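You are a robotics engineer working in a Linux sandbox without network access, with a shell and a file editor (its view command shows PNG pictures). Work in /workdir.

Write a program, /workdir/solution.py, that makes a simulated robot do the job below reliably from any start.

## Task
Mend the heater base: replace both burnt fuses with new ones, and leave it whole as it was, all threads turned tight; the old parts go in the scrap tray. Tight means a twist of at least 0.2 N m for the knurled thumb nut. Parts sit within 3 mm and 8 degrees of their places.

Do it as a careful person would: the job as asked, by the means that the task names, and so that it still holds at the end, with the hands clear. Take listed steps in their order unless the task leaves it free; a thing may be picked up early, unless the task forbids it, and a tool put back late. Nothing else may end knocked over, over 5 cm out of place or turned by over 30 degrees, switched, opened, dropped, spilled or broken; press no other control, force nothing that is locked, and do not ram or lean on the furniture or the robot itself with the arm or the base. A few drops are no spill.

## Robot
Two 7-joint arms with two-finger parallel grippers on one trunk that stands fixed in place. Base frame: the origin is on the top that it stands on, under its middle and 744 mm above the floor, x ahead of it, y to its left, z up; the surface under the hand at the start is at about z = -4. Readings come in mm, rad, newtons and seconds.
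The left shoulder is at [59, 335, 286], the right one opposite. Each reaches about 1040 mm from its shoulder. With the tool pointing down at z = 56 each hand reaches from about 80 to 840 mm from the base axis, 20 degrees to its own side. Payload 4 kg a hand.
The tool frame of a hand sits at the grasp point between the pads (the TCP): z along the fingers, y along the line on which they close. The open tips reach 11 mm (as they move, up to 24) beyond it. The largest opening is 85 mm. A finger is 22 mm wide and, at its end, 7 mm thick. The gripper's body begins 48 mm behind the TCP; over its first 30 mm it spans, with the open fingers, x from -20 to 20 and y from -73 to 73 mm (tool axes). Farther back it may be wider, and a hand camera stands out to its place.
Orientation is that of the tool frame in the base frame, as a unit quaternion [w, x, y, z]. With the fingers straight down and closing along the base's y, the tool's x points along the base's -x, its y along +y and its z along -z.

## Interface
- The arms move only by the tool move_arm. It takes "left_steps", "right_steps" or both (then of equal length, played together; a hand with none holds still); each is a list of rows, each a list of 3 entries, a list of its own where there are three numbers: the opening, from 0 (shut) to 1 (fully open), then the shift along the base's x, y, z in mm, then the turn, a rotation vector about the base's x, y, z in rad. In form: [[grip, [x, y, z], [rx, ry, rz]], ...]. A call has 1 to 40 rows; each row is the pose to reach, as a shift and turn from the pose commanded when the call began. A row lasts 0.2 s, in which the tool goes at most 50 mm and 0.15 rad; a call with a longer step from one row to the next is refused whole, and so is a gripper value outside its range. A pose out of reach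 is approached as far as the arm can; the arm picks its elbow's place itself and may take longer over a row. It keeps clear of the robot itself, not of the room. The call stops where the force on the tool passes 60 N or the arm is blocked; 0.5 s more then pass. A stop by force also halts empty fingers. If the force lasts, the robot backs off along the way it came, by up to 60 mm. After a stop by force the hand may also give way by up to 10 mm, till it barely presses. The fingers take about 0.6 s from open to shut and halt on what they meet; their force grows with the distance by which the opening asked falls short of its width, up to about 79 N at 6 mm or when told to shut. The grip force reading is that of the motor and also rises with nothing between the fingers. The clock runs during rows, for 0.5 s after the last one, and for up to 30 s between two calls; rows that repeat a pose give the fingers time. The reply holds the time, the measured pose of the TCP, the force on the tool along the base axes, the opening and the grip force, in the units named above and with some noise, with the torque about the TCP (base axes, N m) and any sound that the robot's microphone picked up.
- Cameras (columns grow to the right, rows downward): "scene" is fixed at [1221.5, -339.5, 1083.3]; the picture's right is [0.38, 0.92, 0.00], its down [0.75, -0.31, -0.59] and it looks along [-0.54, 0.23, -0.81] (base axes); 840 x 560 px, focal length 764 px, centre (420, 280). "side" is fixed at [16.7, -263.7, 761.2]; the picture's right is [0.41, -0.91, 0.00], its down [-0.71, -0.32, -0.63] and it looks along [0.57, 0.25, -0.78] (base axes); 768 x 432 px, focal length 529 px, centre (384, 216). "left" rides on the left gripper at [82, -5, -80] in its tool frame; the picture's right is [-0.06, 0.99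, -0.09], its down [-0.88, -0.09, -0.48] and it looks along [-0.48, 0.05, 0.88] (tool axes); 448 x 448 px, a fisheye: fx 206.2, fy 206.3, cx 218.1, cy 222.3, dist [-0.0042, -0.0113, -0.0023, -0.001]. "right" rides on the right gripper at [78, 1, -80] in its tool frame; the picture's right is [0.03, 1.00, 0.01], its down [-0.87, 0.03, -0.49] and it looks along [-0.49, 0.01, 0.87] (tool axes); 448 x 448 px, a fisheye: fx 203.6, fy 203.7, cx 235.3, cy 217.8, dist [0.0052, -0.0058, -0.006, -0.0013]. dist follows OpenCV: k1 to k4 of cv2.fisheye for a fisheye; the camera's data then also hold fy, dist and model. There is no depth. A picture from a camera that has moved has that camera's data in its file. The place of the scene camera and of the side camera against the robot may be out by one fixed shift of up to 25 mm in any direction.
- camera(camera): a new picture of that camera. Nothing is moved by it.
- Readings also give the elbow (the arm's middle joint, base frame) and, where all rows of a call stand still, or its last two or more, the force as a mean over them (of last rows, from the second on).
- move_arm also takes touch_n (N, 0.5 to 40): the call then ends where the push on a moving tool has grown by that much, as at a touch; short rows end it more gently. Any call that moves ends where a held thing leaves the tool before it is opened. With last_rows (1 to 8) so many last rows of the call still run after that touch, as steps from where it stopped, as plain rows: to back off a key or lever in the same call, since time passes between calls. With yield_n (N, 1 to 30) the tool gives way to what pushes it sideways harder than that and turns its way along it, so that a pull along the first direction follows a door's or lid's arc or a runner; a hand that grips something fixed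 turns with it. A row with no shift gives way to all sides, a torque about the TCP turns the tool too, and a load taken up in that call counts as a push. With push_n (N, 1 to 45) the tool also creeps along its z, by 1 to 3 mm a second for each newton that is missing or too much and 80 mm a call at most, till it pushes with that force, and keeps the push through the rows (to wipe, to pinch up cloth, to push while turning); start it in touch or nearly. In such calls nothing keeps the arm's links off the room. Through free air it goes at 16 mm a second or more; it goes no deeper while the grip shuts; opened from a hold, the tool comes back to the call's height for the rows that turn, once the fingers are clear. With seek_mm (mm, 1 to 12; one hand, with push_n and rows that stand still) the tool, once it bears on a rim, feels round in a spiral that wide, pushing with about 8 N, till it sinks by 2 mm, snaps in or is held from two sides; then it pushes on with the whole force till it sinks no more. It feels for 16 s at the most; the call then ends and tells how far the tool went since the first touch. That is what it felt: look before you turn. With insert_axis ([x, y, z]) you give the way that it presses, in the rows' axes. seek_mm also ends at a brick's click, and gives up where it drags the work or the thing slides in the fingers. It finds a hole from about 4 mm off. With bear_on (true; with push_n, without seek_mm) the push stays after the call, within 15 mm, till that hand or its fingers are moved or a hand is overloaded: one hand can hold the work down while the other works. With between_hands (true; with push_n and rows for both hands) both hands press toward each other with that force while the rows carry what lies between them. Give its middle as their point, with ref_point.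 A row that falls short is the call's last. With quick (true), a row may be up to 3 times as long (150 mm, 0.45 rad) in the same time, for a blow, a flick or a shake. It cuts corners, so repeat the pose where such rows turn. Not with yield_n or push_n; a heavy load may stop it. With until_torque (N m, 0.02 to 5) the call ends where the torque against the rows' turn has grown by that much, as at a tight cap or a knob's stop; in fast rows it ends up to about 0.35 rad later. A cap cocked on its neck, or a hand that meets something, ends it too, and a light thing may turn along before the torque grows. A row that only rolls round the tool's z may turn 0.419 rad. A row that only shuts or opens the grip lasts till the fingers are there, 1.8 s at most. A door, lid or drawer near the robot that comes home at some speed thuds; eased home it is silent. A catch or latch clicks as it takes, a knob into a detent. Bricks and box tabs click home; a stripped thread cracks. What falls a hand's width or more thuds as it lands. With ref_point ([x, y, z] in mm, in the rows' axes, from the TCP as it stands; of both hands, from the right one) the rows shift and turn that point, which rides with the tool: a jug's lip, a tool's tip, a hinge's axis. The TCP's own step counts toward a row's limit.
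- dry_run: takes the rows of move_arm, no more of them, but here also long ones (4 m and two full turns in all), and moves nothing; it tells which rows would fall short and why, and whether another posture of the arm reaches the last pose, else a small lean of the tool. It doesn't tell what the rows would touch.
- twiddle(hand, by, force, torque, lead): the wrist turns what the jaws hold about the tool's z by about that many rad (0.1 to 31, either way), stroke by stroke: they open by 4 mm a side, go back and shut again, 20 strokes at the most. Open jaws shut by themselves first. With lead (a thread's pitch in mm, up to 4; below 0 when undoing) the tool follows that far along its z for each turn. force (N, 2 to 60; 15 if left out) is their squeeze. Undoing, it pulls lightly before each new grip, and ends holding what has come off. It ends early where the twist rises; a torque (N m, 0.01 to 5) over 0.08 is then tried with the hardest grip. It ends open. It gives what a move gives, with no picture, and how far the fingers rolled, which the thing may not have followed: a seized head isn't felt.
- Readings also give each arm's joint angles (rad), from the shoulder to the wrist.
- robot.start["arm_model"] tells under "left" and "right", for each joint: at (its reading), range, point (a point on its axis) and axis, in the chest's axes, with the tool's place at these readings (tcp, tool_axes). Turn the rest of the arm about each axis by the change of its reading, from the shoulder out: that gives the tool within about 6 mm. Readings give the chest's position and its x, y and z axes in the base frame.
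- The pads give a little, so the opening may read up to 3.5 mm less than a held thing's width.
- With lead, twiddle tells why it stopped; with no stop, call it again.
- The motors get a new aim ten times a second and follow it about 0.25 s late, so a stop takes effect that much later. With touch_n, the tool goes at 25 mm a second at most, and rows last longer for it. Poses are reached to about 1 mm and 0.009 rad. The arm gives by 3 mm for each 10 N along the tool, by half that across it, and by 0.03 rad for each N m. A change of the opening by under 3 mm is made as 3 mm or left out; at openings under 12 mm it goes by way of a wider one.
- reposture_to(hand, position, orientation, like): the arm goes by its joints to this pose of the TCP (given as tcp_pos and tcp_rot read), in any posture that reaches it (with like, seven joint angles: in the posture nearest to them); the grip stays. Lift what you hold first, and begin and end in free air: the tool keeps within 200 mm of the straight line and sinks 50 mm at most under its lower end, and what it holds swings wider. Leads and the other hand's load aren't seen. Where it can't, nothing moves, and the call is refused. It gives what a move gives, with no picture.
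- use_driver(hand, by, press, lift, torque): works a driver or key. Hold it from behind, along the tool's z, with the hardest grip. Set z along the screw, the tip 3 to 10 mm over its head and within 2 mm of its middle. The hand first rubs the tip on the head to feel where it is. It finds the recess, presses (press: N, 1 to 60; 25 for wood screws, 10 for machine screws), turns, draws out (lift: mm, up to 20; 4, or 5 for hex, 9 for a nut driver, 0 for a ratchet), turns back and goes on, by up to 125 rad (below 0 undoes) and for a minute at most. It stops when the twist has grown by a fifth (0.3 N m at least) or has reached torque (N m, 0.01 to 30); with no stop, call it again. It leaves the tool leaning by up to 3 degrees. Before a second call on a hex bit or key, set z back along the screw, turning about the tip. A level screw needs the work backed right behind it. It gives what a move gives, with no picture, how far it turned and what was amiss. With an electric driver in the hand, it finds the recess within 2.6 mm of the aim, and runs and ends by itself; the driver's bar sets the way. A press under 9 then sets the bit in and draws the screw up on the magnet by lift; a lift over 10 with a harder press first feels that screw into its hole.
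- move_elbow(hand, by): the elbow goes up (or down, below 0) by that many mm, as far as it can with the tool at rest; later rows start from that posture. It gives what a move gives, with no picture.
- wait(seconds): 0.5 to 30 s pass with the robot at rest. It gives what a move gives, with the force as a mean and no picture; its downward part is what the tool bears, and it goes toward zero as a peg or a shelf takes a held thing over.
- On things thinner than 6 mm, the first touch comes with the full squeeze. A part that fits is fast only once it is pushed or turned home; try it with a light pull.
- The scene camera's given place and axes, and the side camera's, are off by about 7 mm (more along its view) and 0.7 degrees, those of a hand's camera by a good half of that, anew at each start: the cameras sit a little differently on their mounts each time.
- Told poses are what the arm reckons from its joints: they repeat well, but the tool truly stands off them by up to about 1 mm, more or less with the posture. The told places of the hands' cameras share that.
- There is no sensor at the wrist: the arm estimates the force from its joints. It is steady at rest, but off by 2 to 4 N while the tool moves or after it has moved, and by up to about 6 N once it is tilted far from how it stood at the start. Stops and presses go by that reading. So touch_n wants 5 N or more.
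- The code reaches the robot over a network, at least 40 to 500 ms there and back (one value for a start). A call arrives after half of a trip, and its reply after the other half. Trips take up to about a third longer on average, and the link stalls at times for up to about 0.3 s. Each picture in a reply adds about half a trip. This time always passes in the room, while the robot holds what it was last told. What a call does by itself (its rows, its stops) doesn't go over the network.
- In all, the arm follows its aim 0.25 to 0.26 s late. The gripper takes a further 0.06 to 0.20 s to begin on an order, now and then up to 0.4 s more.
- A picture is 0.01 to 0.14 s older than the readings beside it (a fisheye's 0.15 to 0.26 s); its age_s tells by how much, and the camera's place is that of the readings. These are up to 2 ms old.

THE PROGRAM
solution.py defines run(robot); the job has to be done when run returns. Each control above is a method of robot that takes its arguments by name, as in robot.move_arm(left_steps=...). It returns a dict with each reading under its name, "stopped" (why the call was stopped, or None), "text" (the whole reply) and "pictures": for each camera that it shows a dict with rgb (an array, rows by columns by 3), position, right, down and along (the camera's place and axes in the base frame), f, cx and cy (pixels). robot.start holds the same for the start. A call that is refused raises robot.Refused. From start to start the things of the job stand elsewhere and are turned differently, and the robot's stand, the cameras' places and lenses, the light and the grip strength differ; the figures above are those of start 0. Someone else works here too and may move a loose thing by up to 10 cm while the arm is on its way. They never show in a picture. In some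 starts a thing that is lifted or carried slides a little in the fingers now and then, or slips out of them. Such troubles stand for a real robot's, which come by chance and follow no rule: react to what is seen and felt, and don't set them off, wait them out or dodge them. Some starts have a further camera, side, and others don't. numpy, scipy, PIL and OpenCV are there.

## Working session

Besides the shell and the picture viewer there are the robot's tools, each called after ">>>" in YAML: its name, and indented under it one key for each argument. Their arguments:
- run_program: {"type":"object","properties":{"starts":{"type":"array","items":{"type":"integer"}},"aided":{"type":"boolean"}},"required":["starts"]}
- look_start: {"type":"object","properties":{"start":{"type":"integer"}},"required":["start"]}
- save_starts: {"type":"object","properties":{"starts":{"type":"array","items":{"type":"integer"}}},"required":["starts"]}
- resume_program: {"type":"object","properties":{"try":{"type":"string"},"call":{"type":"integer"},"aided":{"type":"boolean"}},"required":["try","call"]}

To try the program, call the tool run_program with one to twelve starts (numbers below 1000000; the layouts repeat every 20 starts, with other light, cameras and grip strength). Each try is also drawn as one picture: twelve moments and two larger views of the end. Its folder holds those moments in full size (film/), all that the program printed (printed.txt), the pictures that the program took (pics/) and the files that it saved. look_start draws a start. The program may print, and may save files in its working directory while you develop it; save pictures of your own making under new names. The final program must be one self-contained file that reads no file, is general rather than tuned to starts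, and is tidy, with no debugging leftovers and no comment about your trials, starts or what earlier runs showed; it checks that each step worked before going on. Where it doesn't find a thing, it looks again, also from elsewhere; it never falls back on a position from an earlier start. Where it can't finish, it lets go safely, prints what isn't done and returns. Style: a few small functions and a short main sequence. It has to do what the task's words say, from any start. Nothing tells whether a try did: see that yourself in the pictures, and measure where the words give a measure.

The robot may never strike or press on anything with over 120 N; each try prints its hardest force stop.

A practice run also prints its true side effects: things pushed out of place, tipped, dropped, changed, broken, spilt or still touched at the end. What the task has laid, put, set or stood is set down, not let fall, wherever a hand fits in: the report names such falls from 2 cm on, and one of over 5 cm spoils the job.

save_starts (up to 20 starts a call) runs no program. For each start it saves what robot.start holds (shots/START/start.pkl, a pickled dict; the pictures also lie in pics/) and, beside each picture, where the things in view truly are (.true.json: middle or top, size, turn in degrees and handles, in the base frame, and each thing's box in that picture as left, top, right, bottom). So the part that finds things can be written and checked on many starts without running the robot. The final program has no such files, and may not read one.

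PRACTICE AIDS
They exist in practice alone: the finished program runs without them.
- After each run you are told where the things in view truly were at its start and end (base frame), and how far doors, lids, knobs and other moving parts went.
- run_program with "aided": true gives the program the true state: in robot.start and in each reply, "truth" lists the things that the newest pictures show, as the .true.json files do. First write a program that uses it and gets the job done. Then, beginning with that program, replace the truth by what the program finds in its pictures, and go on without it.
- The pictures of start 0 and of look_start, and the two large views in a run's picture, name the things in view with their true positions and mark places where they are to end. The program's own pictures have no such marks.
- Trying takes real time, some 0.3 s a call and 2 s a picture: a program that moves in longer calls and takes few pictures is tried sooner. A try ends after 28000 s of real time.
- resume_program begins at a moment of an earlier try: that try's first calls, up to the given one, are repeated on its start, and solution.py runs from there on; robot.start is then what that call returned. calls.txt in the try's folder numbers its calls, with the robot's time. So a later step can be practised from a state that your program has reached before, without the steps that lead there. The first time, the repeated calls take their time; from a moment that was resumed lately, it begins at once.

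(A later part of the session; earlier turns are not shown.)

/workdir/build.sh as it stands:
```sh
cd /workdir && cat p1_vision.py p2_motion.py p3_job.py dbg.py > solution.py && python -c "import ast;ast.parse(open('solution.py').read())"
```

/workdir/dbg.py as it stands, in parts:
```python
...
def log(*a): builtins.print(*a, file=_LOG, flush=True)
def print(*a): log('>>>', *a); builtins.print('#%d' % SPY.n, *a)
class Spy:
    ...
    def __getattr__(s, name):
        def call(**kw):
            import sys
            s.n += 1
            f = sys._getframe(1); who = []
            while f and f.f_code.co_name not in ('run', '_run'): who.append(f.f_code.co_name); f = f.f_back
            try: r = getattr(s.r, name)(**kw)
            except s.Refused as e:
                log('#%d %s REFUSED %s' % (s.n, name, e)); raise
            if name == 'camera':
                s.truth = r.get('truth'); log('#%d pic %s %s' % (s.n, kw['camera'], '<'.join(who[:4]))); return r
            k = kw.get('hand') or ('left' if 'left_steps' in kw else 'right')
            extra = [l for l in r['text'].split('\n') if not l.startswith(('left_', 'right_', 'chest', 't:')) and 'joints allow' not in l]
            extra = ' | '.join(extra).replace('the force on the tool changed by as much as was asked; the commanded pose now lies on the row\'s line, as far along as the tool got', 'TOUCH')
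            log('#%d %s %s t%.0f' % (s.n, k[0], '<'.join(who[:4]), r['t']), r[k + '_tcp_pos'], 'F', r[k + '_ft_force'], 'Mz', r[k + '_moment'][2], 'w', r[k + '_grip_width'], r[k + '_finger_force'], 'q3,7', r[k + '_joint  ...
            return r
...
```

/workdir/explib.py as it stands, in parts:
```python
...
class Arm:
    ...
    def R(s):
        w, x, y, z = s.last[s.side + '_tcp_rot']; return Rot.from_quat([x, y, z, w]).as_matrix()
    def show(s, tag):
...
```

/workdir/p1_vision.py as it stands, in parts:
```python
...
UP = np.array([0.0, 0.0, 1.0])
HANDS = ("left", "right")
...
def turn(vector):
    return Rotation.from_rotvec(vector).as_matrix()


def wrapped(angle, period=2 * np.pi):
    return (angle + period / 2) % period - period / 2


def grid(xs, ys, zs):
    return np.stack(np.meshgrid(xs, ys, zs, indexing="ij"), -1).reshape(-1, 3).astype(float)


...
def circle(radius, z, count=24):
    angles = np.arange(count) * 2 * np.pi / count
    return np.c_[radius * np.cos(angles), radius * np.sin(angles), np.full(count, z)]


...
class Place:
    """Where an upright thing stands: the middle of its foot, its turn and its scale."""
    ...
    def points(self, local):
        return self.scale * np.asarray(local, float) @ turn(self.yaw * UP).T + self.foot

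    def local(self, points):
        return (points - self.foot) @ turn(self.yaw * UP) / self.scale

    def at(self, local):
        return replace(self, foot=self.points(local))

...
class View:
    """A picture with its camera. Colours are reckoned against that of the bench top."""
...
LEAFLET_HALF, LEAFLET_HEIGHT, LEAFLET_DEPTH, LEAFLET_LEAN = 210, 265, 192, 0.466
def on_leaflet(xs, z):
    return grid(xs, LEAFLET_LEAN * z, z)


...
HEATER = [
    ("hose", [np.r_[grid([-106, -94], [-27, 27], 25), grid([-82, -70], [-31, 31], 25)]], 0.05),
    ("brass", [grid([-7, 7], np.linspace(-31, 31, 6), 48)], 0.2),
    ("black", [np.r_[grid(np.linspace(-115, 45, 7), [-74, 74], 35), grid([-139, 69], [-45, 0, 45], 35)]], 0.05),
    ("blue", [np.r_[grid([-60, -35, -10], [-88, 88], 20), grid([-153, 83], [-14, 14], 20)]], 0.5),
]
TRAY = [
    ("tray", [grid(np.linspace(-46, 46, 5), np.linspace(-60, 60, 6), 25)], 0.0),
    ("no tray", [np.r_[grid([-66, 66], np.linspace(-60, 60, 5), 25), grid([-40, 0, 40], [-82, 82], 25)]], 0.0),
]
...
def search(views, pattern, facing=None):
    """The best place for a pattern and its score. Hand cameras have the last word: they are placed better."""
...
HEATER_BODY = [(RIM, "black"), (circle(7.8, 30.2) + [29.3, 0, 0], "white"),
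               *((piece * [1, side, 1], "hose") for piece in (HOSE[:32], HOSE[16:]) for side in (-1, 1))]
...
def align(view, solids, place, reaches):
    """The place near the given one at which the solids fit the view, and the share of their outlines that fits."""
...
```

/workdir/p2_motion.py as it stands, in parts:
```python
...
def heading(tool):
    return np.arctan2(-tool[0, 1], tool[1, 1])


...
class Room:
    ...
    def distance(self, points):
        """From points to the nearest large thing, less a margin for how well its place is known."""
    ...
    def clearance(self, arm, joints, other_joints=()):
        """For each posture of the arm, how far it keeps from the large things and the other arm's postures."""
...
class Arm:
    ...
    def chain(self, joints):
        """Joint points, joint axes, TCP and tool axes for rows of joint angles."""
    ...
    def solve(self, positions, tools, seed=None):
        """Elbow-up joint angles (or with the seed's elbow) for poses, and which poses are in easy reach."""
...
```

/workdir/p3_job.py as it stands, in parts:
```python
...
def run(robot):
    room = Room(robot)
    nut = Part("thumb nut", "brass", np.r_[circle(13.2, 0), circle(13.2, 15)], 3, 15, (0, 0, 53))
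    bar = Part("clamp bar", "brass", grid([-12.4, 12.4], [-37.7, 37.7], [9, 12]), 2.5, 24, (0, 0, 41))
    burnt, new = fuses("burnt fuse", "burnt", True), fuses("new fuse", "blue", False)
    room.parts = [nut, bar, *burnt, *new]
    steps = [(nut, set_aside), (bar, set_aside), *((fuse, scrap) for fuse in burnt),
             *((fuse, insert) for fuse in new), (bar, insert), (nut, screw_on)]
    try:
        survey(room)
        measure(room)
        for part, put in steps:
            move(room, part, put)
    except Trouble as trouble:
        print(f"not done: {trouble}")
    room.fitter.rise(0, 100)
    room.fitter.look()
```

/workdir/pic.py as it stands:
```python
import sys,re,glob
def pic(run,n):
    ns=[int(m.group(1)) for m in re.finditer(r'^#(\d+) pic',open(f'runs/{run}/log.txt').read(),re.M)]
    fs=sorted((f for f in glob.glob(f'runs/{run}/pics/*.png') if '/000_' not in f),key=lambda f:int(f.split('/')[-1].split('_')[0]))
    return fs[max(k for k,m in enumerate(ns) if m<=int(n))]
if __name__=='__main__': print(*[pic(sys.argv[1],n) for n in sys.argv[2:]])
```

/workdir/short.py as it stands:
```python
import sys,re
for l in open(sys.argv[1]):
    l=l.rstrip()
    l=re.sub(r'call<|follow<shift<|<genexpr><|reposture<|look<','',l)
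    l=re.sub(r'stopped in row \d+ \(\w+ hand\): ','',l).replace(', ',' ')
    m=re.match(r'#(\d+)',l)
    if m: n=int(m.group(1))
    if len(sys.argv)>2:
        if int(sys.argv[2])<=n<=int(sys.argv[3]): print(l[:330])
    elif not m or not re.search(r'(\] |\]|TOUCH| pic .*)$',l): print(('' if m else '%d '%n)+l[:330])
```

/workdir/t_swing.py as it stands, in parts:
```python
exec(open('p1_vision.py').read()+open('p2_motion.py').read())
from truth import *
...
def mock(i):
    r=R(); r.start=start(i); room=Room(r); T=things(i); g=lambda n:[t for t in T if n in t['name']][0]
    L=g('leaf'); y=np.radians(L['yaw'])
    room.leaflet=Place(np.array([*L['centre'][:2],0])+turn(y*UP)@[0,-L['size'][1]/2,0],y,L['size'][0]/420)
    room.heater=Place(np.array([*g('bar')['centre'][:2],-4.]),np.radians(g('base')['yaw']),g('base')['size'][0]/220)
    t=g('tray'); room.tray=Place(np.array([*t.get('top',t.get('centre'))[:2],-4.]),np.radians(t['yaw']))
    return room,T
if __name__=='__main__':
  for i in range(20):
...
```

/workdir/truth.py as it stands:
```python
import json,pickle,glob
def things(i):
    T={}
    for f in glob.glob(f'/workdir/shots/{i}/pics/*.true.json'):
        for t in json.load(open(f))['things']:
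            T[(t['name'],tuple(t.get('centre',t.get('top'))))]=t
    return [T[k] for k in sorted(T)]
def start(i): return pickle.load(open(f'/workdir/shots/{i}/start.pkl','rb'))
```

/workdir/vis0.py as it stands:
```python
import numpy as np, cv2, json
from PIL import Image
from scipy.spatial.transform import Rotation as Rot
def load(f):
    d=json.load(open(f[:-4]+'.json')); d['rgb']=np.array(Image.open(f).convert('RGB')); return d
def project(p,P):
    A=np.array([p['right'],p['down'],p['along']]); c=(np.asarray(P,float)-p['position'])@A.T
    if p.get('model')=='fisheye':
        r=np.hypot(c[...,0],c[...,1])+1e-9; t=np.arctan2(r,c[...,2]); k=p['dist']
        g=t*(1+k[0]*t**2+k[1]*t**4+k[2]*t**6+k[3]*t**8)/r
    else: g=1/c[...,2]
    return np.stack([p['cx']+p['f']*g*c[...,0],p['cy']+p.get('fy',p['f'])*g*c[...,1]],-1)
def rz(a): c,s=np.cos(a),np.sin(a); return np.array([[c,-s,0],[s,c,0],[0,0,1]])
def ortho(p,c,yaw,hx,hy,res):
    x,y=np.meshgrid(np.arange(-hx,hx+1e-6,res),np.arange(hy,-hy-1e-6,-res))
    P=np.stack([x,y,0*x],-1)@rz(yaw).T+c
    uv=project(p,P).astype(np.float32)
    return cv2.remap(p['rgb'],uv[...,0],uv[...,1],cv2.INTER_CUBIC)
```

View /workdir/tmp/a.png

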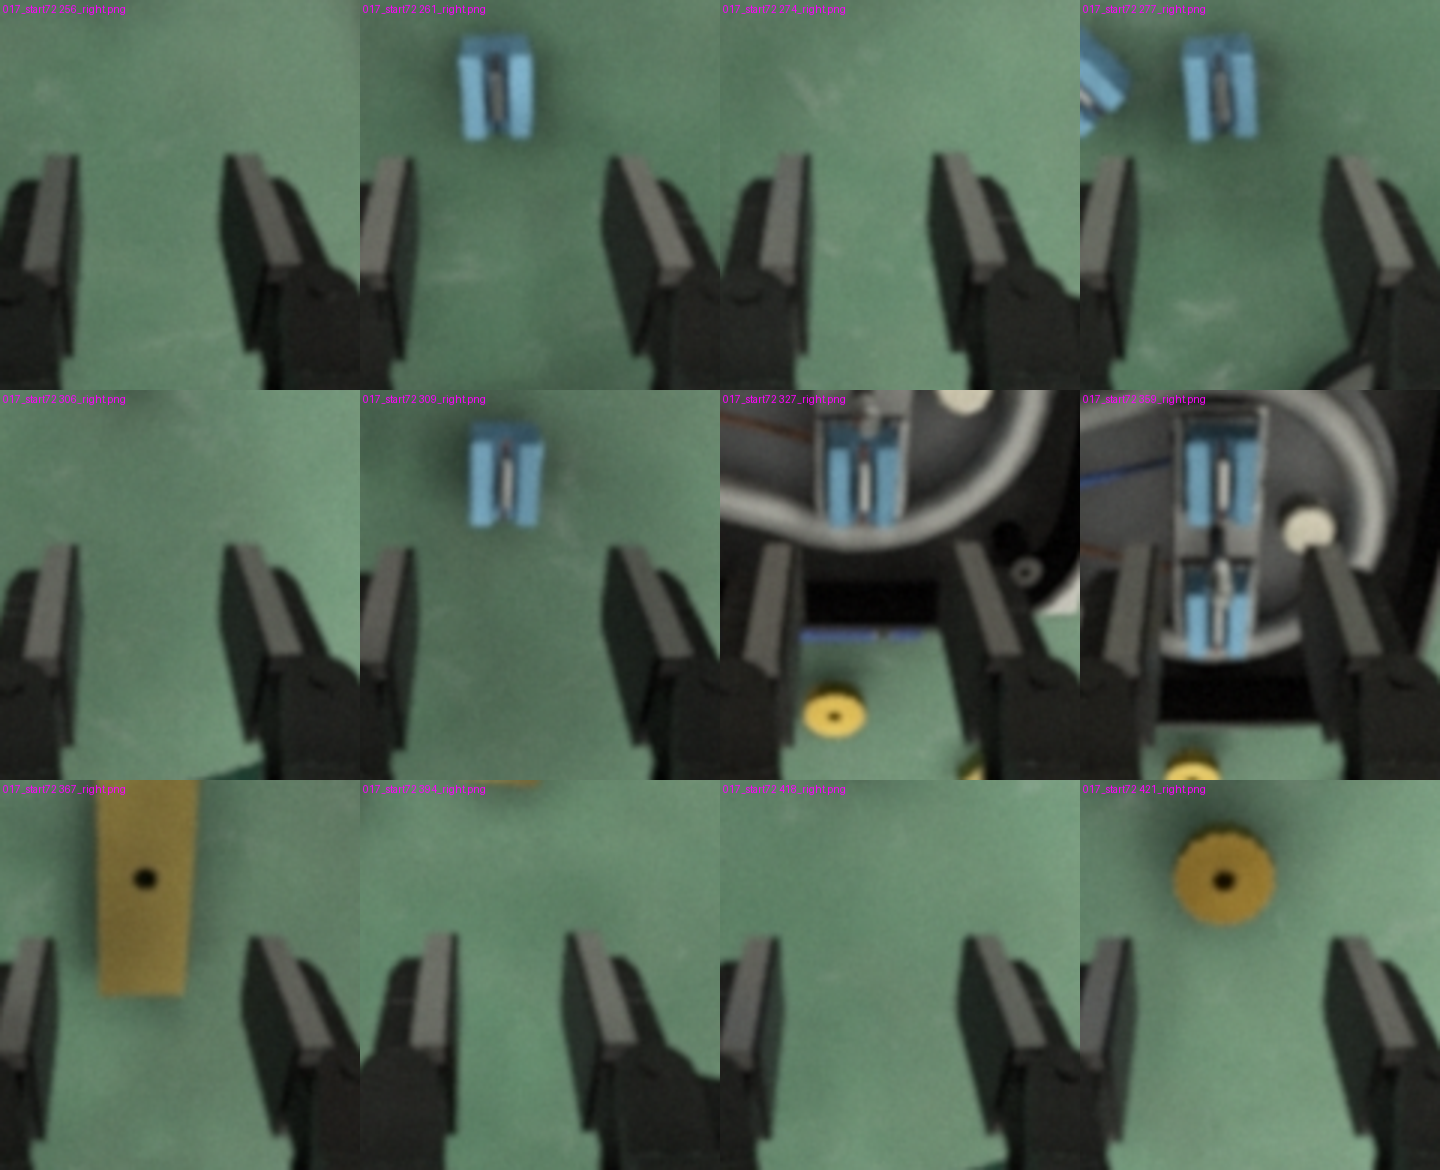

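```bash
cd /workdir && cat > t_leaf.py <<'E'
from t_swing import *
from vis0 import load
import glob,re
best=[]
for run in glob.glob('runs/01[47]_start*'):
    i=int(re.search(r'start(\d+)',run).group(1))%20
    room,T=mock(i); L=room.leaflet
    P=L.points(on_leaflet([0,10],170)); Q=L.points(on_leaflet([0],180))
    for f in glob.glob(run+'/pics/*.json'):
        if 'true' in f: continue
        d=json.load(open(f)); d['rgb']=np.zeros((8,8,3)); 
        try: v=View('scene',d)
        except Exception as e: continue
        p=v.project(P); q=v.project(Q)
        if p.min()>20 and p.max()<430: best.append((abs(np.linalg.det([p[1]-p[0],q[0]-p[0]])),f[:-4]+'png',i))
best.sort(reverse=True); print(best[:6])
ims=[]
for _,f,i in [best[0],best[3],best[9]]:
    L=mock(i)[0].leaflet; pic=load(f); v=View('scene',pic)
    xs=np.arange(-215,215,0.33); zs=np.arange(240,110,-0.3)
    X,Z=np.meshgrid(xs,zs); P=L.points(np.stack([X,LEAFLET_LEAN*Z,Z],-1)); px=np.float32(v.project(P))
    ims.append(cv2.remap(np.uint8(pic['rgb']),px[...,0],px[...,1],cv2.INTER_CUBIC))
cv2.imwrite('tmp/a.png',np.vstack(ims)[...,::-1])
E
python t_leaf.py
```

```text
[(np.float64(5359.064758428591), 'runs/014_start46/pics/124_right.png', 6), (np.float64(4086.1175659381915), 'runs/014_start50/pics/115_right.png', 10), (np.float64(4028.613369490405), 'runs/017_start61/pics/021_left.png', 1), (np.float64(3823.5270975834123), 'runs/014_start50/pics/072_right.png', 10), (np.float64(3818.1110546468694), 'runs/014_start46/pics/027_right.png', 6), (np.float64(3635.325027109068), 'runs/014_start50/pics/095_right.png', 10)]
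```

View /workdir/tmp/a.png

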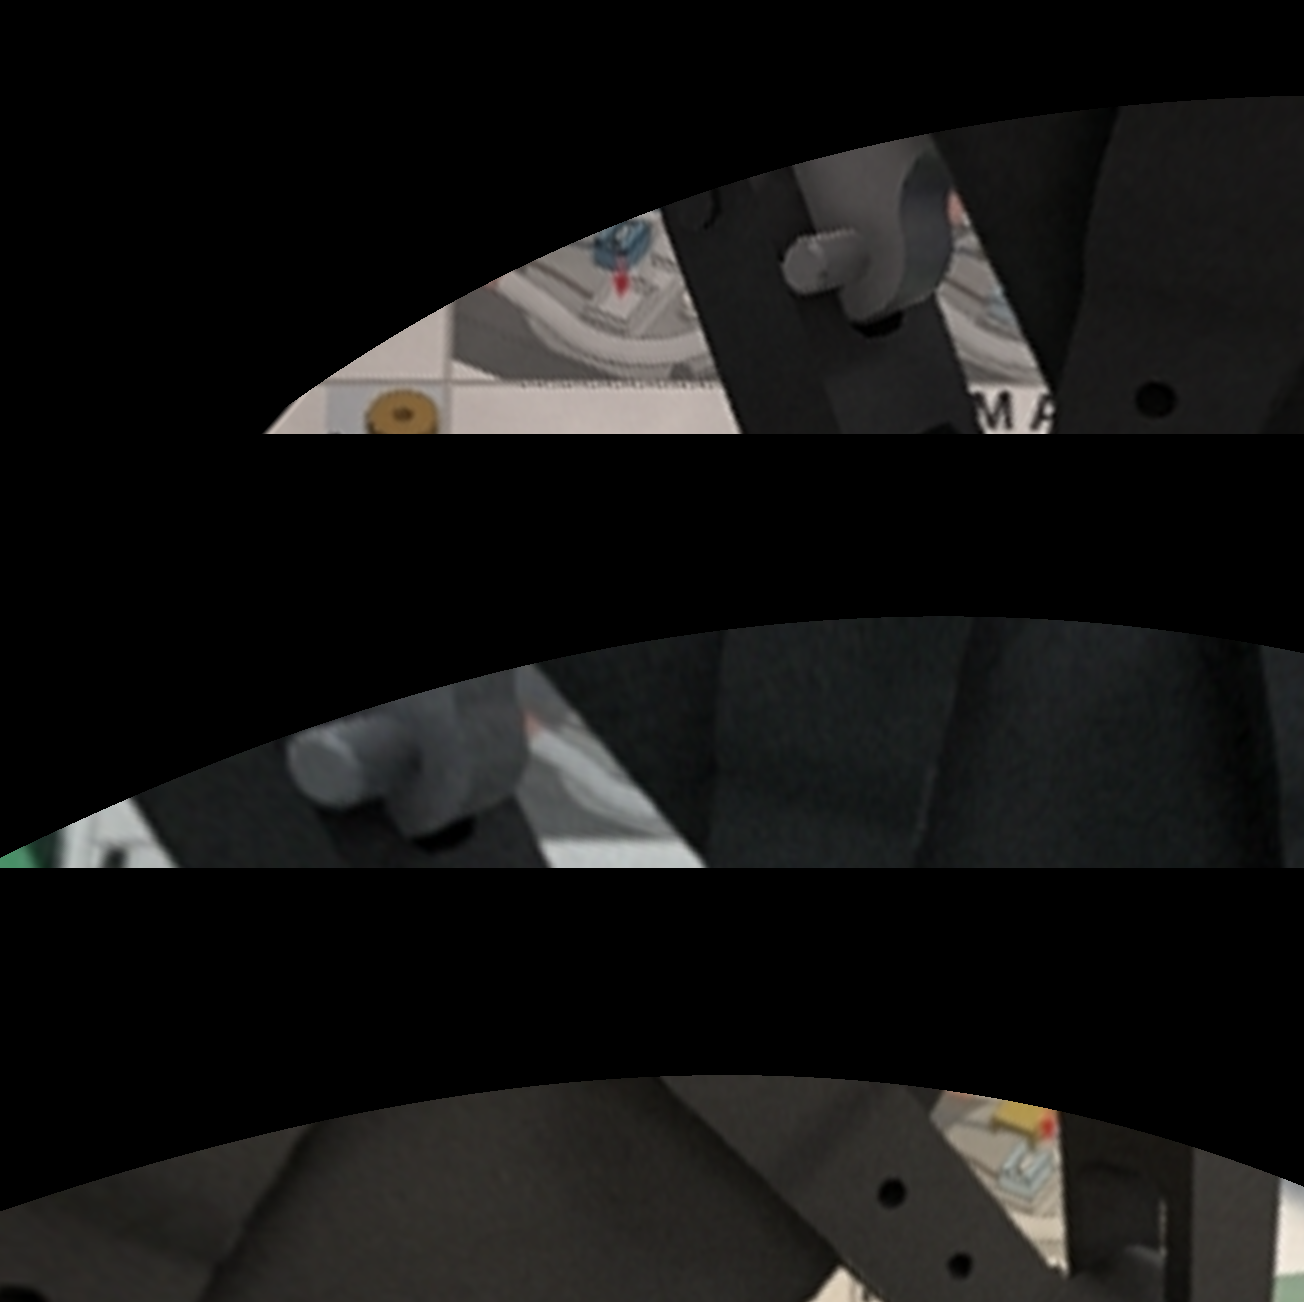

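```bash
cd /workdir && sed -i 's/if p.min()>20 and p.max()<430:/if p.min()>60 and p.max()<390 and p[:,1].max()<240:/; s/\[best\[0\],best\[3\],best\[9\]\]/[best[0],best[3]]/' t_leaf.py && python t_leaf.py | cut -c1-300
```

```text
[(np.float64(103.28322719232644), 'runs/014_start46/pics/000_right.png', 6), (np.float64(82.03944404229672), 'runs/017_start71/pics/000_right.png', 11), (np.float64(76.03352867604698), 'runs/017_start61/pics/000_right.png', 1), (np.float64(68.3835284164407), 'runs/014_start48/pics/000_right.png', 8)
```

View /workdir/tmp/a.png

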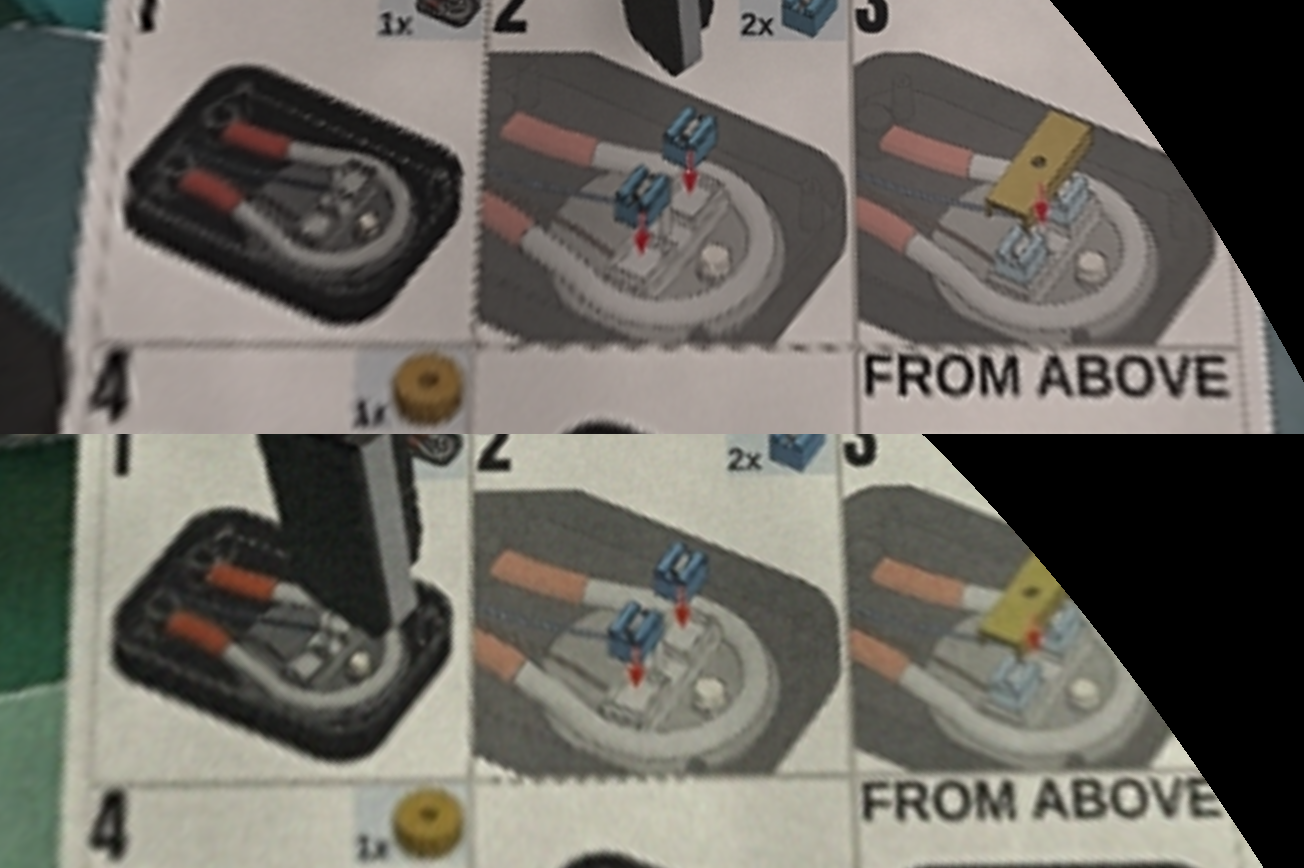

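```bash
cd /workdir && cat > t_sym.py <<'E'
from t_swing import *
from vis0 import load
from pic import pic
import glob,re
A={0:[],1:[]}
for run in sorted(glob.glob('runs/01[47]_start*')):
    i=int(re.search(r'start(\d+)',run).group(1))%20
    F=[t for t in things(i) if 'new' in t['name']]; n=0; M=None
    for l in open(run+'/log.txt'):
        m=re.match(r'#(\d+)',l)
        if m: n=m.group(1)
        m=re.match(r'<\[.*?\] [-\d.]+ [\d.]+> \[(.*?)\]',l)
        if m: M=np.array(m.group(1).split(),float)
        m=re.match(r'again new fuse <\[(.*?)\] ([-\d.]+) ([\d.]+)>',l)
        if m:
            P=Place(np.array(m.group(1).split(),float),np.radians(float(m.group(2))),float(m.group(3)))
            t=min(F,key=lambda t:np.linalg.norm((t['centre']-P.foot)[:2]))
            if np.linalg.norm((t['centre']-P.foot)[:2])>4: continue
            if abs(wrapped(P.yaw-np.radians(t['yaw'])))>1: P.yaw+=np.pi
            v=View('left',load(pic(run[5:],n)),M)
            P=align(v,[(grid([-9,9],[-12,12],[0,18]),'blue')],P,[5,3,3])[0]
            X,Y=np.meshgrid(np.arange(-16,16,.1),np.arange(-18,18,.1)); px=np.float32(v.project(P.points(np.stack([X,Y,0*X+16],-1))))
            A[int(P.local(v.position)[1]>0)].append(cv2.remap(np.float32(load(pic(run[5:],n))['rgb']),px[...,0],px[...,1],cv2.INTER_CUBIC))
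print(len(A[0]),len(A[1]))
a,b=np.mean(A[0],0),np.mean(A[1],0)
cv2.imwrite('tmp/a.png',np.clip(np.hstack([a,b[::-1,::-1]])[...,::-1]*1.3,0,255))
E
python t_sym.py
```

```text
13 9[ WARN:0@1.015] global loadsave.cpp:1063 imwrite_ Unsupported depth image for selected encoder is fallbacked to CV_8U.
```

View /workdir/tmp/a.png

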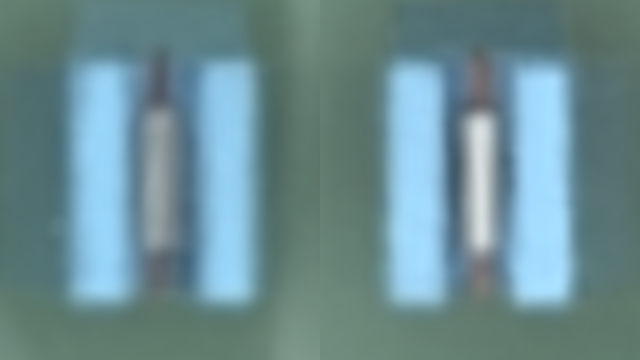

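```bash
cd /workdir
f(){ python short.py runs/017_start$1/log.txt $2 $3 | cut -c1-170 | sed 's/<unscrew//;s/<take//;s/stay<grip/grip/;s/; the commanded pose is now the measured one//;s/ F \[.*\] Mz [-0-9.]*//'; }
for s in 65 71 74 79; do echo == $s; f $s | head -2; done; f 71 1 25; echo; f 65 131 137; grep " l " runs/017_start65/log.txt | tail -1 | cut -c1-150
```

```text
== 65
8 <[333.15 181.93   0.  ] 223.2 1.055> <[140.69 126.54   0.  ] 64.0 1.022> <[431.52  99.42   0.  ] 218.9 1.003>
29 <[334.65 182.65  -1.4 ] 224.3 1.067> [-1.47 -1.91 -2.74  0.   -0.   -0.  ] <[426.94  88.87   0.  ] 219.3 1.018> ERR [-1.35  0.65] 0 tilt 0
== 71
8 <[233.95  55.84   0.  ] 238.2 1.015> <[ 111.2  -123.53    0.  ] 18.1 0.983> <[424.56  24.93   0.  ] 235.1 1.049>
24 >>> not done: no clear way for the arm
== 74
8 <[222.45 200.68   0.  ] 260.6 0.909> <[176.57  23.82   0.  ] 103.0 0.969> <[427.28 135.14   0.  ] 262.1 1.006>
30 <[224.11 199.45  -3.8 ] 260.6 0.924> [-1.72  0.64 -8.71 -0.   -0.   -0.  ] <[423.61 108.81   0.  ] 266.5 1.004> ERR [0.11 0.45] -0 tilt 0
== 79
8 <[251.23 247.54   0.  ] 261.7 0.935> <[191.29 -25.16   0.  ] 66.6 0.960> <[399.46 270.73   0.  ] 248.8 1.018>
29 <[253.55 248.03  -1.5 ] 262.7 0.969> [ 1.78 -3.11 -3.12  0.   -0.   -0.  ] <[400.11 266.03   0.  ] 247.8 0.999> ERR [-0.45  0.03] 1 tilt 0
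#1 l straighten<survey t2 [516.2 316.5 322.8] w 85.3 0.1 q3,7 [-0.97 2.248]
#2 l straighten<survey t4 [516.3 316.2 336.8] w 85.3 0.1 q3,7 [-0.494 2.04]
#3 l straighten<survey t6 [516.4 316.4 350.2] w 85.3 0.0 q3,7 [-0.026 1.834]
#4 pic left survey
#5 r straighten<survey t8 [453.0 -82.3 301.4] w 85.3 0.1 q3,7 [-0.347 2.189]
#6 r straighten<survey t9 [452.4 -81.8 325.7] w 85.3 0.0 q3,7 [-0.18 1.991]
#7 r straighten<survey t10 [452.2 -82.5 350.3] w 85.3 0.1 q3,7 [-0.037 1.785]
#8 pic right survey
<[233.95  55.84   0.  ] 238.2 1.015> <[ 111.2  -123.53    0.  ] 18.1 0.983> <[424.56  24.93   0.  ] 235.1 1.049>
#9 r travel<approach t14 [354.9 9.6 288.1] w 85.3 0.1 q3,7 [0.002 1.902]
#10 r travel<approach t16 [233.3 55.9 229.8] w 85.3 0.1 q3,7 [-0.054 1.991]
#11 pic right measure
#12 r travel<approach t22 [233.8 55.9 229.6] w 85.3 0.0 q3,7 [-0.016 0.003]
#13 pic right measure
#14 r travel<approach t29 [233.7 56.0 229.8] w 85.3 0.1 q3,7 [0.031 -1.972]
#15 pic right measure
#16 r travel<approach t31 [234.2 55.5 124.9] w 85.3 0.0 q3,7 [0.028 -1.963]
#17 pic right measure
#18 r travel<approach t38 [234.3 56.0 124.8] w 85.3 0.1 q3,7 [-0.024 -0.009]
#19 pic right measure
#20 r travel<approach t45 [234.2 55.4 125.3] w 85.3 0.1 q3,7 [0.017 2.018]
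#21 pic right measure
#22 pic scene fixed_views<free_spots<measure
#23 pic side fixed_views<free_spots<measure
#24 r grip<measure t47 [234.2 55.4 125.1] w 24.8 0.0 q3,7 [0.017 2.016]
>>> not done: no clear way for the arm
#25 r follow<rise t49 [234.2 55.8 225.9] w 24.8 0.0 q3,7 [-0.009 2.002]

#131 r stroke t359 [335.2 181.8 85.3] w 28.3 83.6 q3,7 [-0.284 0.834]
#132 r comes_off t361 [335.2 182.4 92.8] w 28.3 83.7 q3,7 [-0.286 0.834]
#133 pic right comes_off
lift test 0.5812150593990216 0.21207146380564804
#134 r follow<rise t363 [334.8 182.2 138.3] w 28.3 83.9 q3,7 [-0.3 0.846]
#135 pic scene fixed_views<free_spots<set_aside<move
#136 pic side fixed_views<free_spots<set_aside<move
>>> thumb nut: no clear way for the arm
#137 pic scene fixed_views<free_spots<set_aside<move
#3 l call<reposture<straighten<survey t5 [381.4, 586.9, 350.2] F [1.3, -0.9, 0.4] Mz -0.18 w 85.1 0.1 q3,7 [0.054, -1.791] 
```

```bash
cd /workdir && cat > t_map.py <<'E'
exec(open('p1_vision.py').read()+open('p2_motion.py').read()+open('p3_job.py').read())
from truth import *
np.set_printoptions(suppress=True,precision=2,linewidth=200)
src=open('t_swing.py').read(); exec(src[src.index('class R'):src.index("if __name__")])
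def log(*a): pass
if __name__=='__main__':
  tiles=[]
  for i in range(20):
    room,T=mock(i); k=0.28
    im=np.full((int(1050*k),int(1300*k),3),230,np.uint8); P=lambda p:np.int32(np.c_[(700-np.atleast_2d(p)[:,1])*k,(900-np.atleast_2d(p)[:,0])*k])
    box=lambda pl,a,b,c,d,col:cv2.fillPoly(im,[P(pl.points([[a,c,0],[b,c,0],[b,d,0],[a,d,0]]))],col)
    box(room.leaflet,-210,210,0,192,(170,170,170)); box(room.heater,-161,91,-96,96,(60,60,60)); box(room.tray,-55,55,-69,69,(0,0,220))
    for p,r,c in [((0,0),55,(90,50,50))]+[(a.shoulder,48,(255,255,255)) for a in room.arms]+[(t['centre'],14,(255,120,0)) for t in T if 'new' in t['name']]+[(room.heater.foot,14,(0,200,230))]: cv2.circle(im,tuple(P(np.array(p))[0]),int(r*k),c,-1)
    for a in room.arms:
        for r in (245,735): cv2.circle(im,tuple(P(a.shoulder)[0]),int(r*k),(0,150,0) if a.side=='left' else (150,0,150),1)
    cv2.putText(im,str(i),(5,22),0,.8,(0,0,0),2); im[0]=im[:,0]=0; tiles.append(im)
  cv2.imwrite('tmp/map.png',np.vstack([np.hstack(tiles[r*4:r*4+4]) for r in range(5)]))
E
python t_map.py
```

```text
(no output)
```

View /workdir/tmp/map.png

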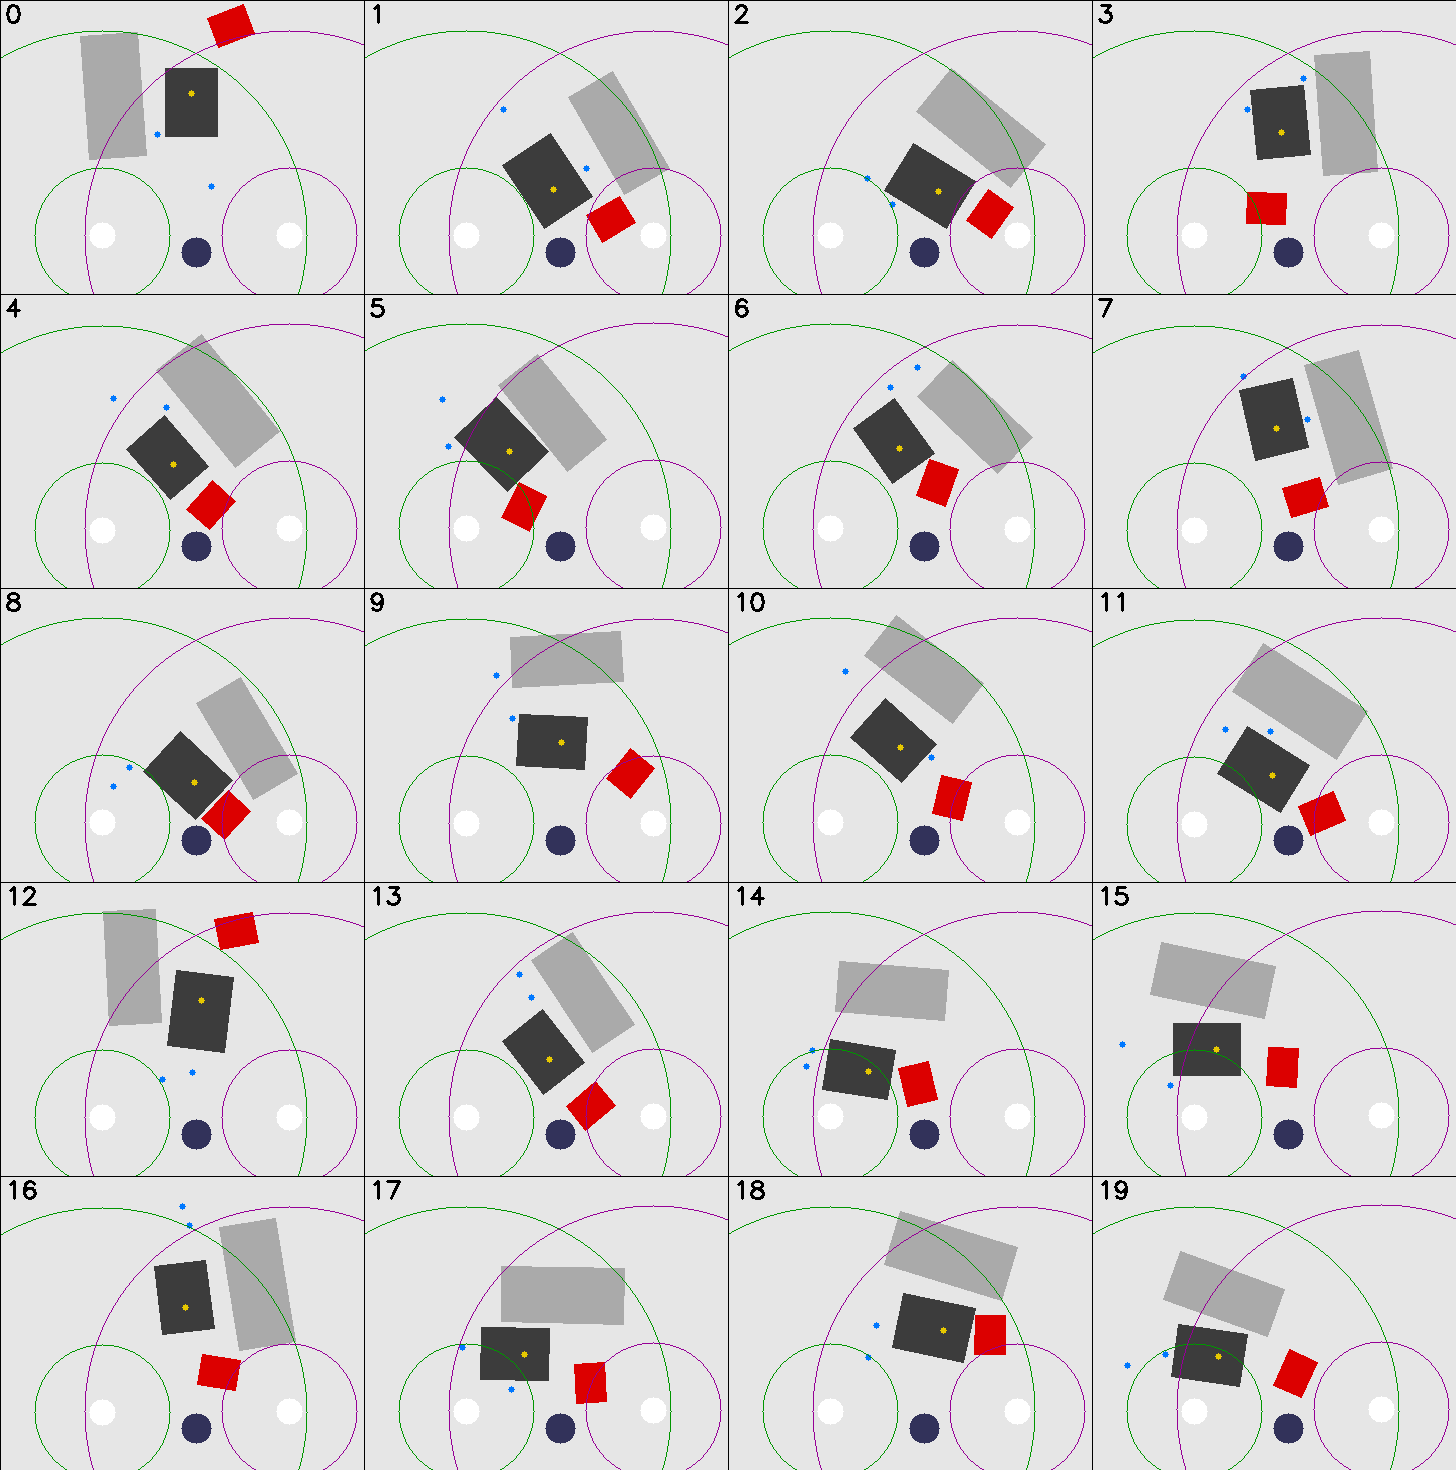

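```bash
cd /workdir && nproc && cat > t_mock.py <<'E'
"""kinematic mock: python t_mock.py layout[:seed] ...   (seed>0 jiggles things)"""
import sys,os
os.environ['OMP_NUM_THREADS']=os.environ['OPENBLAS_NUM_THREADS']='1'
src=open('t_map.py').read(); exec(src[:src.index("if __name__=='__main__':\n  tiles")])
cv2.setNumThreads(1)
class Mock:
    class Refused(Exception): pass
    def __init__(s,i,seed):
        s.room,T=mock(i); s.start=start(i+20*(seed%2)); s.rng=np.random.default_rng(seed*100+i); s.seed=seed; s.n=0; s.L=[]
        s.q={a.side:np.array(s.start[a.side+'_joint angles']) for a in s.room.arms}; s.open={'left':85,'right':85}; s.held={'left':None,'right':None}
        H=s.room.heater
        s.things=[['thumb nut',H.at([0,0,53])],['clamp bar',H.at([0,0,41])],['burnt fuse',H.at([0,24,32])],['burnt fuse',H.at([0,-24,32])]]+[['new fuse',Place(np.r_[t['centre'][:2],-4.],np.radians(t['yaw']),H.scale)] for t in T if 'new' in t['name']]
        if seed>1:
            t=s.things[4+seed%2]
            for _ in range(50):
                a=s.rng.uniform(0,6.3); p=t[1].foot+s.rng.uniform(40,100)*np.array([np.cos(a),np.sin(a),0])
                if s.room.distance(p[None])[0]>18 and np.linalg.norm(p-s.things[5-seed%2][1].foot)>40: t[1]=Place(p,s.rng.uniform(0,6.3),H.scale); break
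        s.worst=99; s.length=0; s.over=0
    def arm(s,side): return s.room.arms[side=='right']
    def pose(s,side): _,_,p,R=s.arm(side).chain(s.q[side][None]); return p[0],Rotation.from_matrix(R[0]).as_matrix()
    def reply(s,stopped=None):
        s.n+=1; r=dict(stopped=stopped,text='')
        for k in s.q:
            p,R=s.pose(k); r.update({k+'_tcp_pos':p,k+'_tcp_rot':np.roll(Rotation.from_matrix(R).as_quat(),1),k+'_joint angles':s.q[k],k+'_grip_width':s.held[k][3] if s.held[k] else s.open[k],k+'_finger_force':30*bool(s.held[k]),k+'_moment':[0,0,1.0*bool(s.held[k])]})
            if s.held[k]:
                t,rel,dy,_=s.held[k]; t[1]=Place(p+R@rel,heading(R)+dy,t[1].scale)
        return r
    def check(s,side,path):
        o='left' if side=='right' else 'right'; c=s.room.clearance(s.arm(side),path,[s.q[o]]).min()
        if c<s.worst: s.worst=c; s.worst_at=s.n
    def reposture_to(s,hand,position,orientation,like):
        q,ok=s.arm(hand).solve(np.array(position),Rotation.from_quat(np.roll(orientation,-1)).as_matrix(),np.array(like))
        path=np.linspace(s.q[hand],q[0],12)
        if s.n>6: s.check(hand,path)
        if s.held[hand]: s.length+=np.linalg.norm(np.diff(s.arm(hand).chain(path)[2],axis=0),axis=1).sum()
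        s.q[hand]=q[0]; s.L.append('#%d %s to %s pitch %.2f q7 %.1f'%(s.n,hand[0],np.round(position),s.pose(hand)[1][2,0],q[0][6])); return s.reply()
    def move_arm(s,left_steps=None,right_steps=None,touch_n=None,until_torque=None):
        k='left' if left_steps else 'right'; g,d,w=(left_steps or right_steps)[-1]; p,R=s.pose(k); p=p+d; R=turn(w)@R; stop=None; g*=85
        if touch_n:
            low=(p+R@s.held[k][1]) if s.held[k] else p+23.8*R[:,2]; H=s.room.heater
            floor=H.points([0,0,{'t':59,'c':41}.get(s.held[k][0][0][0],32)])[2] if s.held[k] and np.linalg.norm((low-H.foot)[:2])<40 else -4
            if low[2]<floor: p=p+(floor-low[2])*UP; stop='asked'
        if until_torque and until_torque<1: stop='asked'
        q,ok=s.arm(k).solve(p,R,s.q[k]); s.q[k]=np.clip(q[0],[-9,-2.2,-9,0,-9,-2.08,-3],[9,2.2,9,2.55,9,2.08,3]); s.check(k,q)
        if s.held[k] and g>s.held[k][3]: s.L.append('   put %s %s'%(s.held[k][0][0],s.held[k][0][1].foot.round())); s.held[k]=None
        elif not s.held[k] and g<s.open[k]:
            tip=p+23.8*R[:,2]; t=min(s.things,key=lambda t:np.linalg.norm(t[1].foot+8*UP-tip))
            if np.linalg.norm(t[1].foot+8*UP-tip)<12:
                w=t[1].scale*{'t':26.4,'c':24.8}.get(t[0][0],18 if abs(np.sin(heading(R)-t[1].yaw))>.7 else 24)
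                if g<w: s.held[k]=(t,(t[1].foot-p)@R,t[1].yaw-heading(R),w)
        s.open[k]=g; return s.reply(stop)
    def camera(s,camera):
        pic=dict(s.start['pictures'][camera])
        if camera in HANDS:
            R0=Rotation.from_quat(np.roll(s.start[camera+'_tcp_rot'],-1)).as_matrix(); p,R=s.pose(camera); M=R@R0.T
            pic['position']=p+M@(np.array(pic['position'])-s.start[camera+'_tcp_pos'])
            for a in ('right','down','along'): pic[a]=M@pic[a]
            pic['rgb']=np.zeros((16,16,3))
        return dict(pictures={camera:pic})
def jig(p,k): return Place(p.foot*[1,1,0]+k*np.r_[M.rng.normal(0,1,2),0],p.yaw+k*M.rng.normal(0,.004),p.scale)
def search(views,pattern,facing=None):
    r=M.room; return (jig(r.heater,1) if pattern is HEATER else jig(r.tray,2) if pattern is TRAY else jig(r.leaflet,8)),.8
def refine(views,pattern,place): return (place if pattern is HEATER else jig(M.room.leaflet,6)),1
def calibrate(views,heater): return replace(M.room.heater),np.zeros(6)
def align(view,solids,place,reaches):
    if solids is HEATER_BODY: return replace(M.room.heater),.6-.02*abs(place.foot[2]+4)
    t=min(M.things,key=lambda t:np.linalg.norm(t[1].foot-place.foot))[1]
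    return Place(t.foot,place.yaw+wrapped(t.yaw-place.yaw,np.pi),t.scale),.8*(t.distance(place)<15)
def sightings(room,view,part):
    return [t[1] for t in M.things if t[0]==part.name and t[1].foot[2]<5 and view.project(t[1].foot).min()>0 and t[1].distance(M.room.tray)>50]
def print(*a): M.L.append('>>> '+' '.join(map(str,a))); M.out.append('#%d '%M.n+a[0])
if os.path.exists('t_mock_extra.py'): exec(open('t_mock_extra.py').read())
def one(arg):
    global M
    i,seed=(list(map(int,arg.split(':')))+[0])[:2]; M=Mock(i,seed); M.out=[]
    try: run(M)
    except Exception as e:
        import traceback; M.out.append('CRASH '+''.join(traceback.format_exc().splitlines(True)[-6:]))
    open('tmp/mock_%s.txt'%arg,'w').write('\n'.join(M.L))
    side=[l.split()[1] for l in M.L if l[0]=='#'][-1]
    return '%-6s %s calls %d carry %4.0f worst %3.0f@%d %s'%(arg,side,M.n,M.length,M.worst,M.worst_at,' | '.join(M.out[:1]+M.out[1:][-1:]))
if __name__=='__main__':
    import multiprocessing as mp, builtins
    with mp.Pool(os.cpu_count()) as P:
        for o in P.imap(one,sys.argv[1:]): builtins.print(o,flush=True)
E
time python t_mock.py $(seq 0 19)
```

```text
2
0      r calls 21 carry    0 worst  20@19 CRASH   File "/workdir/t_mock.py", line 76, in one
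    try: run(M)
         ~~~^^^
  File "<string>", line 1019, in run
  File "<string>", line 874, in measure
NameError: name 'truth' is not defined

1      l calls 20 carry    0 worst  20@14 CRASH   File "/workdir/t_mock.py", line 76, in one
    try: run(M)
         ~~~^^^
  File "<string>", line 1019, in run
  File "<string>", line 874, in measure
NameError: name 'truth' is not defined

2      l calls 20 carry    0 worst  21@14 CRASH   File "/workdir/t_mock.py", line 76, in one
    try: run(M)
         ~~~^^^
  File "<string>", line 1019, in run
  File "<string>", line 874, in measure
NameError: name 'truth' is not defined

3      r calls 22 carry    0 worst  16@7 CRASH   File "/workdir/t_mock.py", line 76, in one
    try: run(M)
         ~~~^^^
  File "<string>", line 1019, in run
  File "<string>", line 874, in measure
NameError: name 'truth' is not defined

4      r calls 19 carry    0 worst  28@14 CRASH   File "/workdir/t_mock.py", line 76, in one
    try: run(M)
         ~~~^^^
  File "<string>", line 1019, in run
  File "<string>", line 874, in measure
NameError: name 'truth' is not defined

5      r calls 19 carry    0 worst  18@13 CRASH   File "/workdir/t_mock.py", line 76, in one
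    try: run(M)
         ~~~^^^
  File "<string>", line 1019, in run
  File "<string>", line 874, in measure
NameError: name 'truth' is not defined

6      r calls 19 carry    0 worst  28@14 CRASH   File "/workdir/t_mock.py", line 76, in one
    try: run(M)
         ~~~^^^
  File "<string>", line 1019, in run
  File "<string>", line 874, in measure
NameError: name 'truth' is not defined

7      l calls 20 carry    0 worst  20@15 CRASH   File "/workdir/t_mock.py", line 76, in one
    try: run(M)
         ~~~^^^
  File "<string>", line 1019, in run
  File "<string>", line 874, in measure
NameError: name 'truth' is not defined

8      l calls 22 carry    0 worst  24@20 CRASH   File "/workdir/t_mock.py", line 76, in one
    try: run(M)
         ~~~^^^
  File "<string>", line 1019, in run
  File "<string>", line 874, in measure
NameError: name 'truth' is not defined

9      l calls 22 carry    0 worst  28@17 CRASH   File "/workdir/t_mock.py", line 76, in one
    try: run(M)
         ~~~^^^
  File "<string>", line 1019, in run
  File "<string>", line 874, in measure
NameError: name 'truth' is not defined

10     r calls 19 carry    0 worst  27@14 CRASH   File "/workdir/t_mock.py", line 76, in one
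    try: run(M)
         ~~~^^^
  File "<string>", line 1019, in run
  File "<string>", line 874, in measure
NameError: name 'truth' is not defined

11     r calls 22 carry    0 worst  26@16 CRASH   File "/workdir/t_mock.py", line 76, in one
    try: run(M)
         ~~~^^^
  File "<string>", line 1019, in run
  File "<string>", line 874, in measure
NameError: name 'truth' is not defined

12     r calls 21 carry    0 worst -37@7 CRASH   File "/workdir/t_mock.py", line 76, in one
    try: run(M)
         ~~~^^^
  File "<string>", line 1019, in run
  File "<string>", line 874, in measure
NameError: name 'truth' is not defined

13     l calls 22 carry    0 worst  31@16 CRASH   File "/workdir/t_mock.py", line 76, in one
    try: run(M)
         ~~~^^^
  File "<string>", line 1019, in run
  File "<string>", line 874, in measure
NameError: name 'truth' is not defined

14     r calls 19 carry    0 worst  18@17 CRASH   File "/workdir/t_mock.py", line 76, in one
    try: run(M)
         ~~~^^^
  File "<string>", line 1019, in run
  File "<string>", line 874, in measure
NameError: name 'truth' is not defined

15     r calls 22 carry    0 worst  27@17 CRASH   File "/workdir/t_mock.py", line 76, in one
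    try: run(M)
         ~~~^^^
  File "<string>", line 1019, in run
  File "<string>", line 874, in measure
NameError: name 'truth' is not defined

16     l calls 19 carry    0 worst  24@14 CRASH   File "/workdir/t_mock.py", line 76, in one
    try: run(M)
         ~~~^^^
  File "<string>", line 1019, in run
  File "<string>", line 874, in measure
NameError: name 'truth' is not defined

17     r calls 19 carry    0 worst  19@17 CRASH   File "/workdir/t_mock.py", line 76, in one
    try: run(M)
         ~~~^^^
  File "<string>", line 1019, in run
  File "<string>", line 874, in measure
NameError: name 'truth' is not defined

18     l calls 22 carry    0 worst  17@17 CRASH   File "/workdir/t_mock.py", line 76, in one
    try: run(M)
         ~~~^^^
  File "<string>", line 1019, in run
  File "<string>", line 874, in measure
NameError: name 'truth' is not defined

19     r calls 23 carry    0 worst   7@16 CRASH   File "/workdir/t_mock.py", line 76, in one
    try: run(M)
         ~~~^^^
  File "<string>", line 1019, in run
  File "<string>", line 874, in measure
NameError: name 'truth' is not defined

real	0m12.821s
user	0m23.866s
sys	0m0.745s
```

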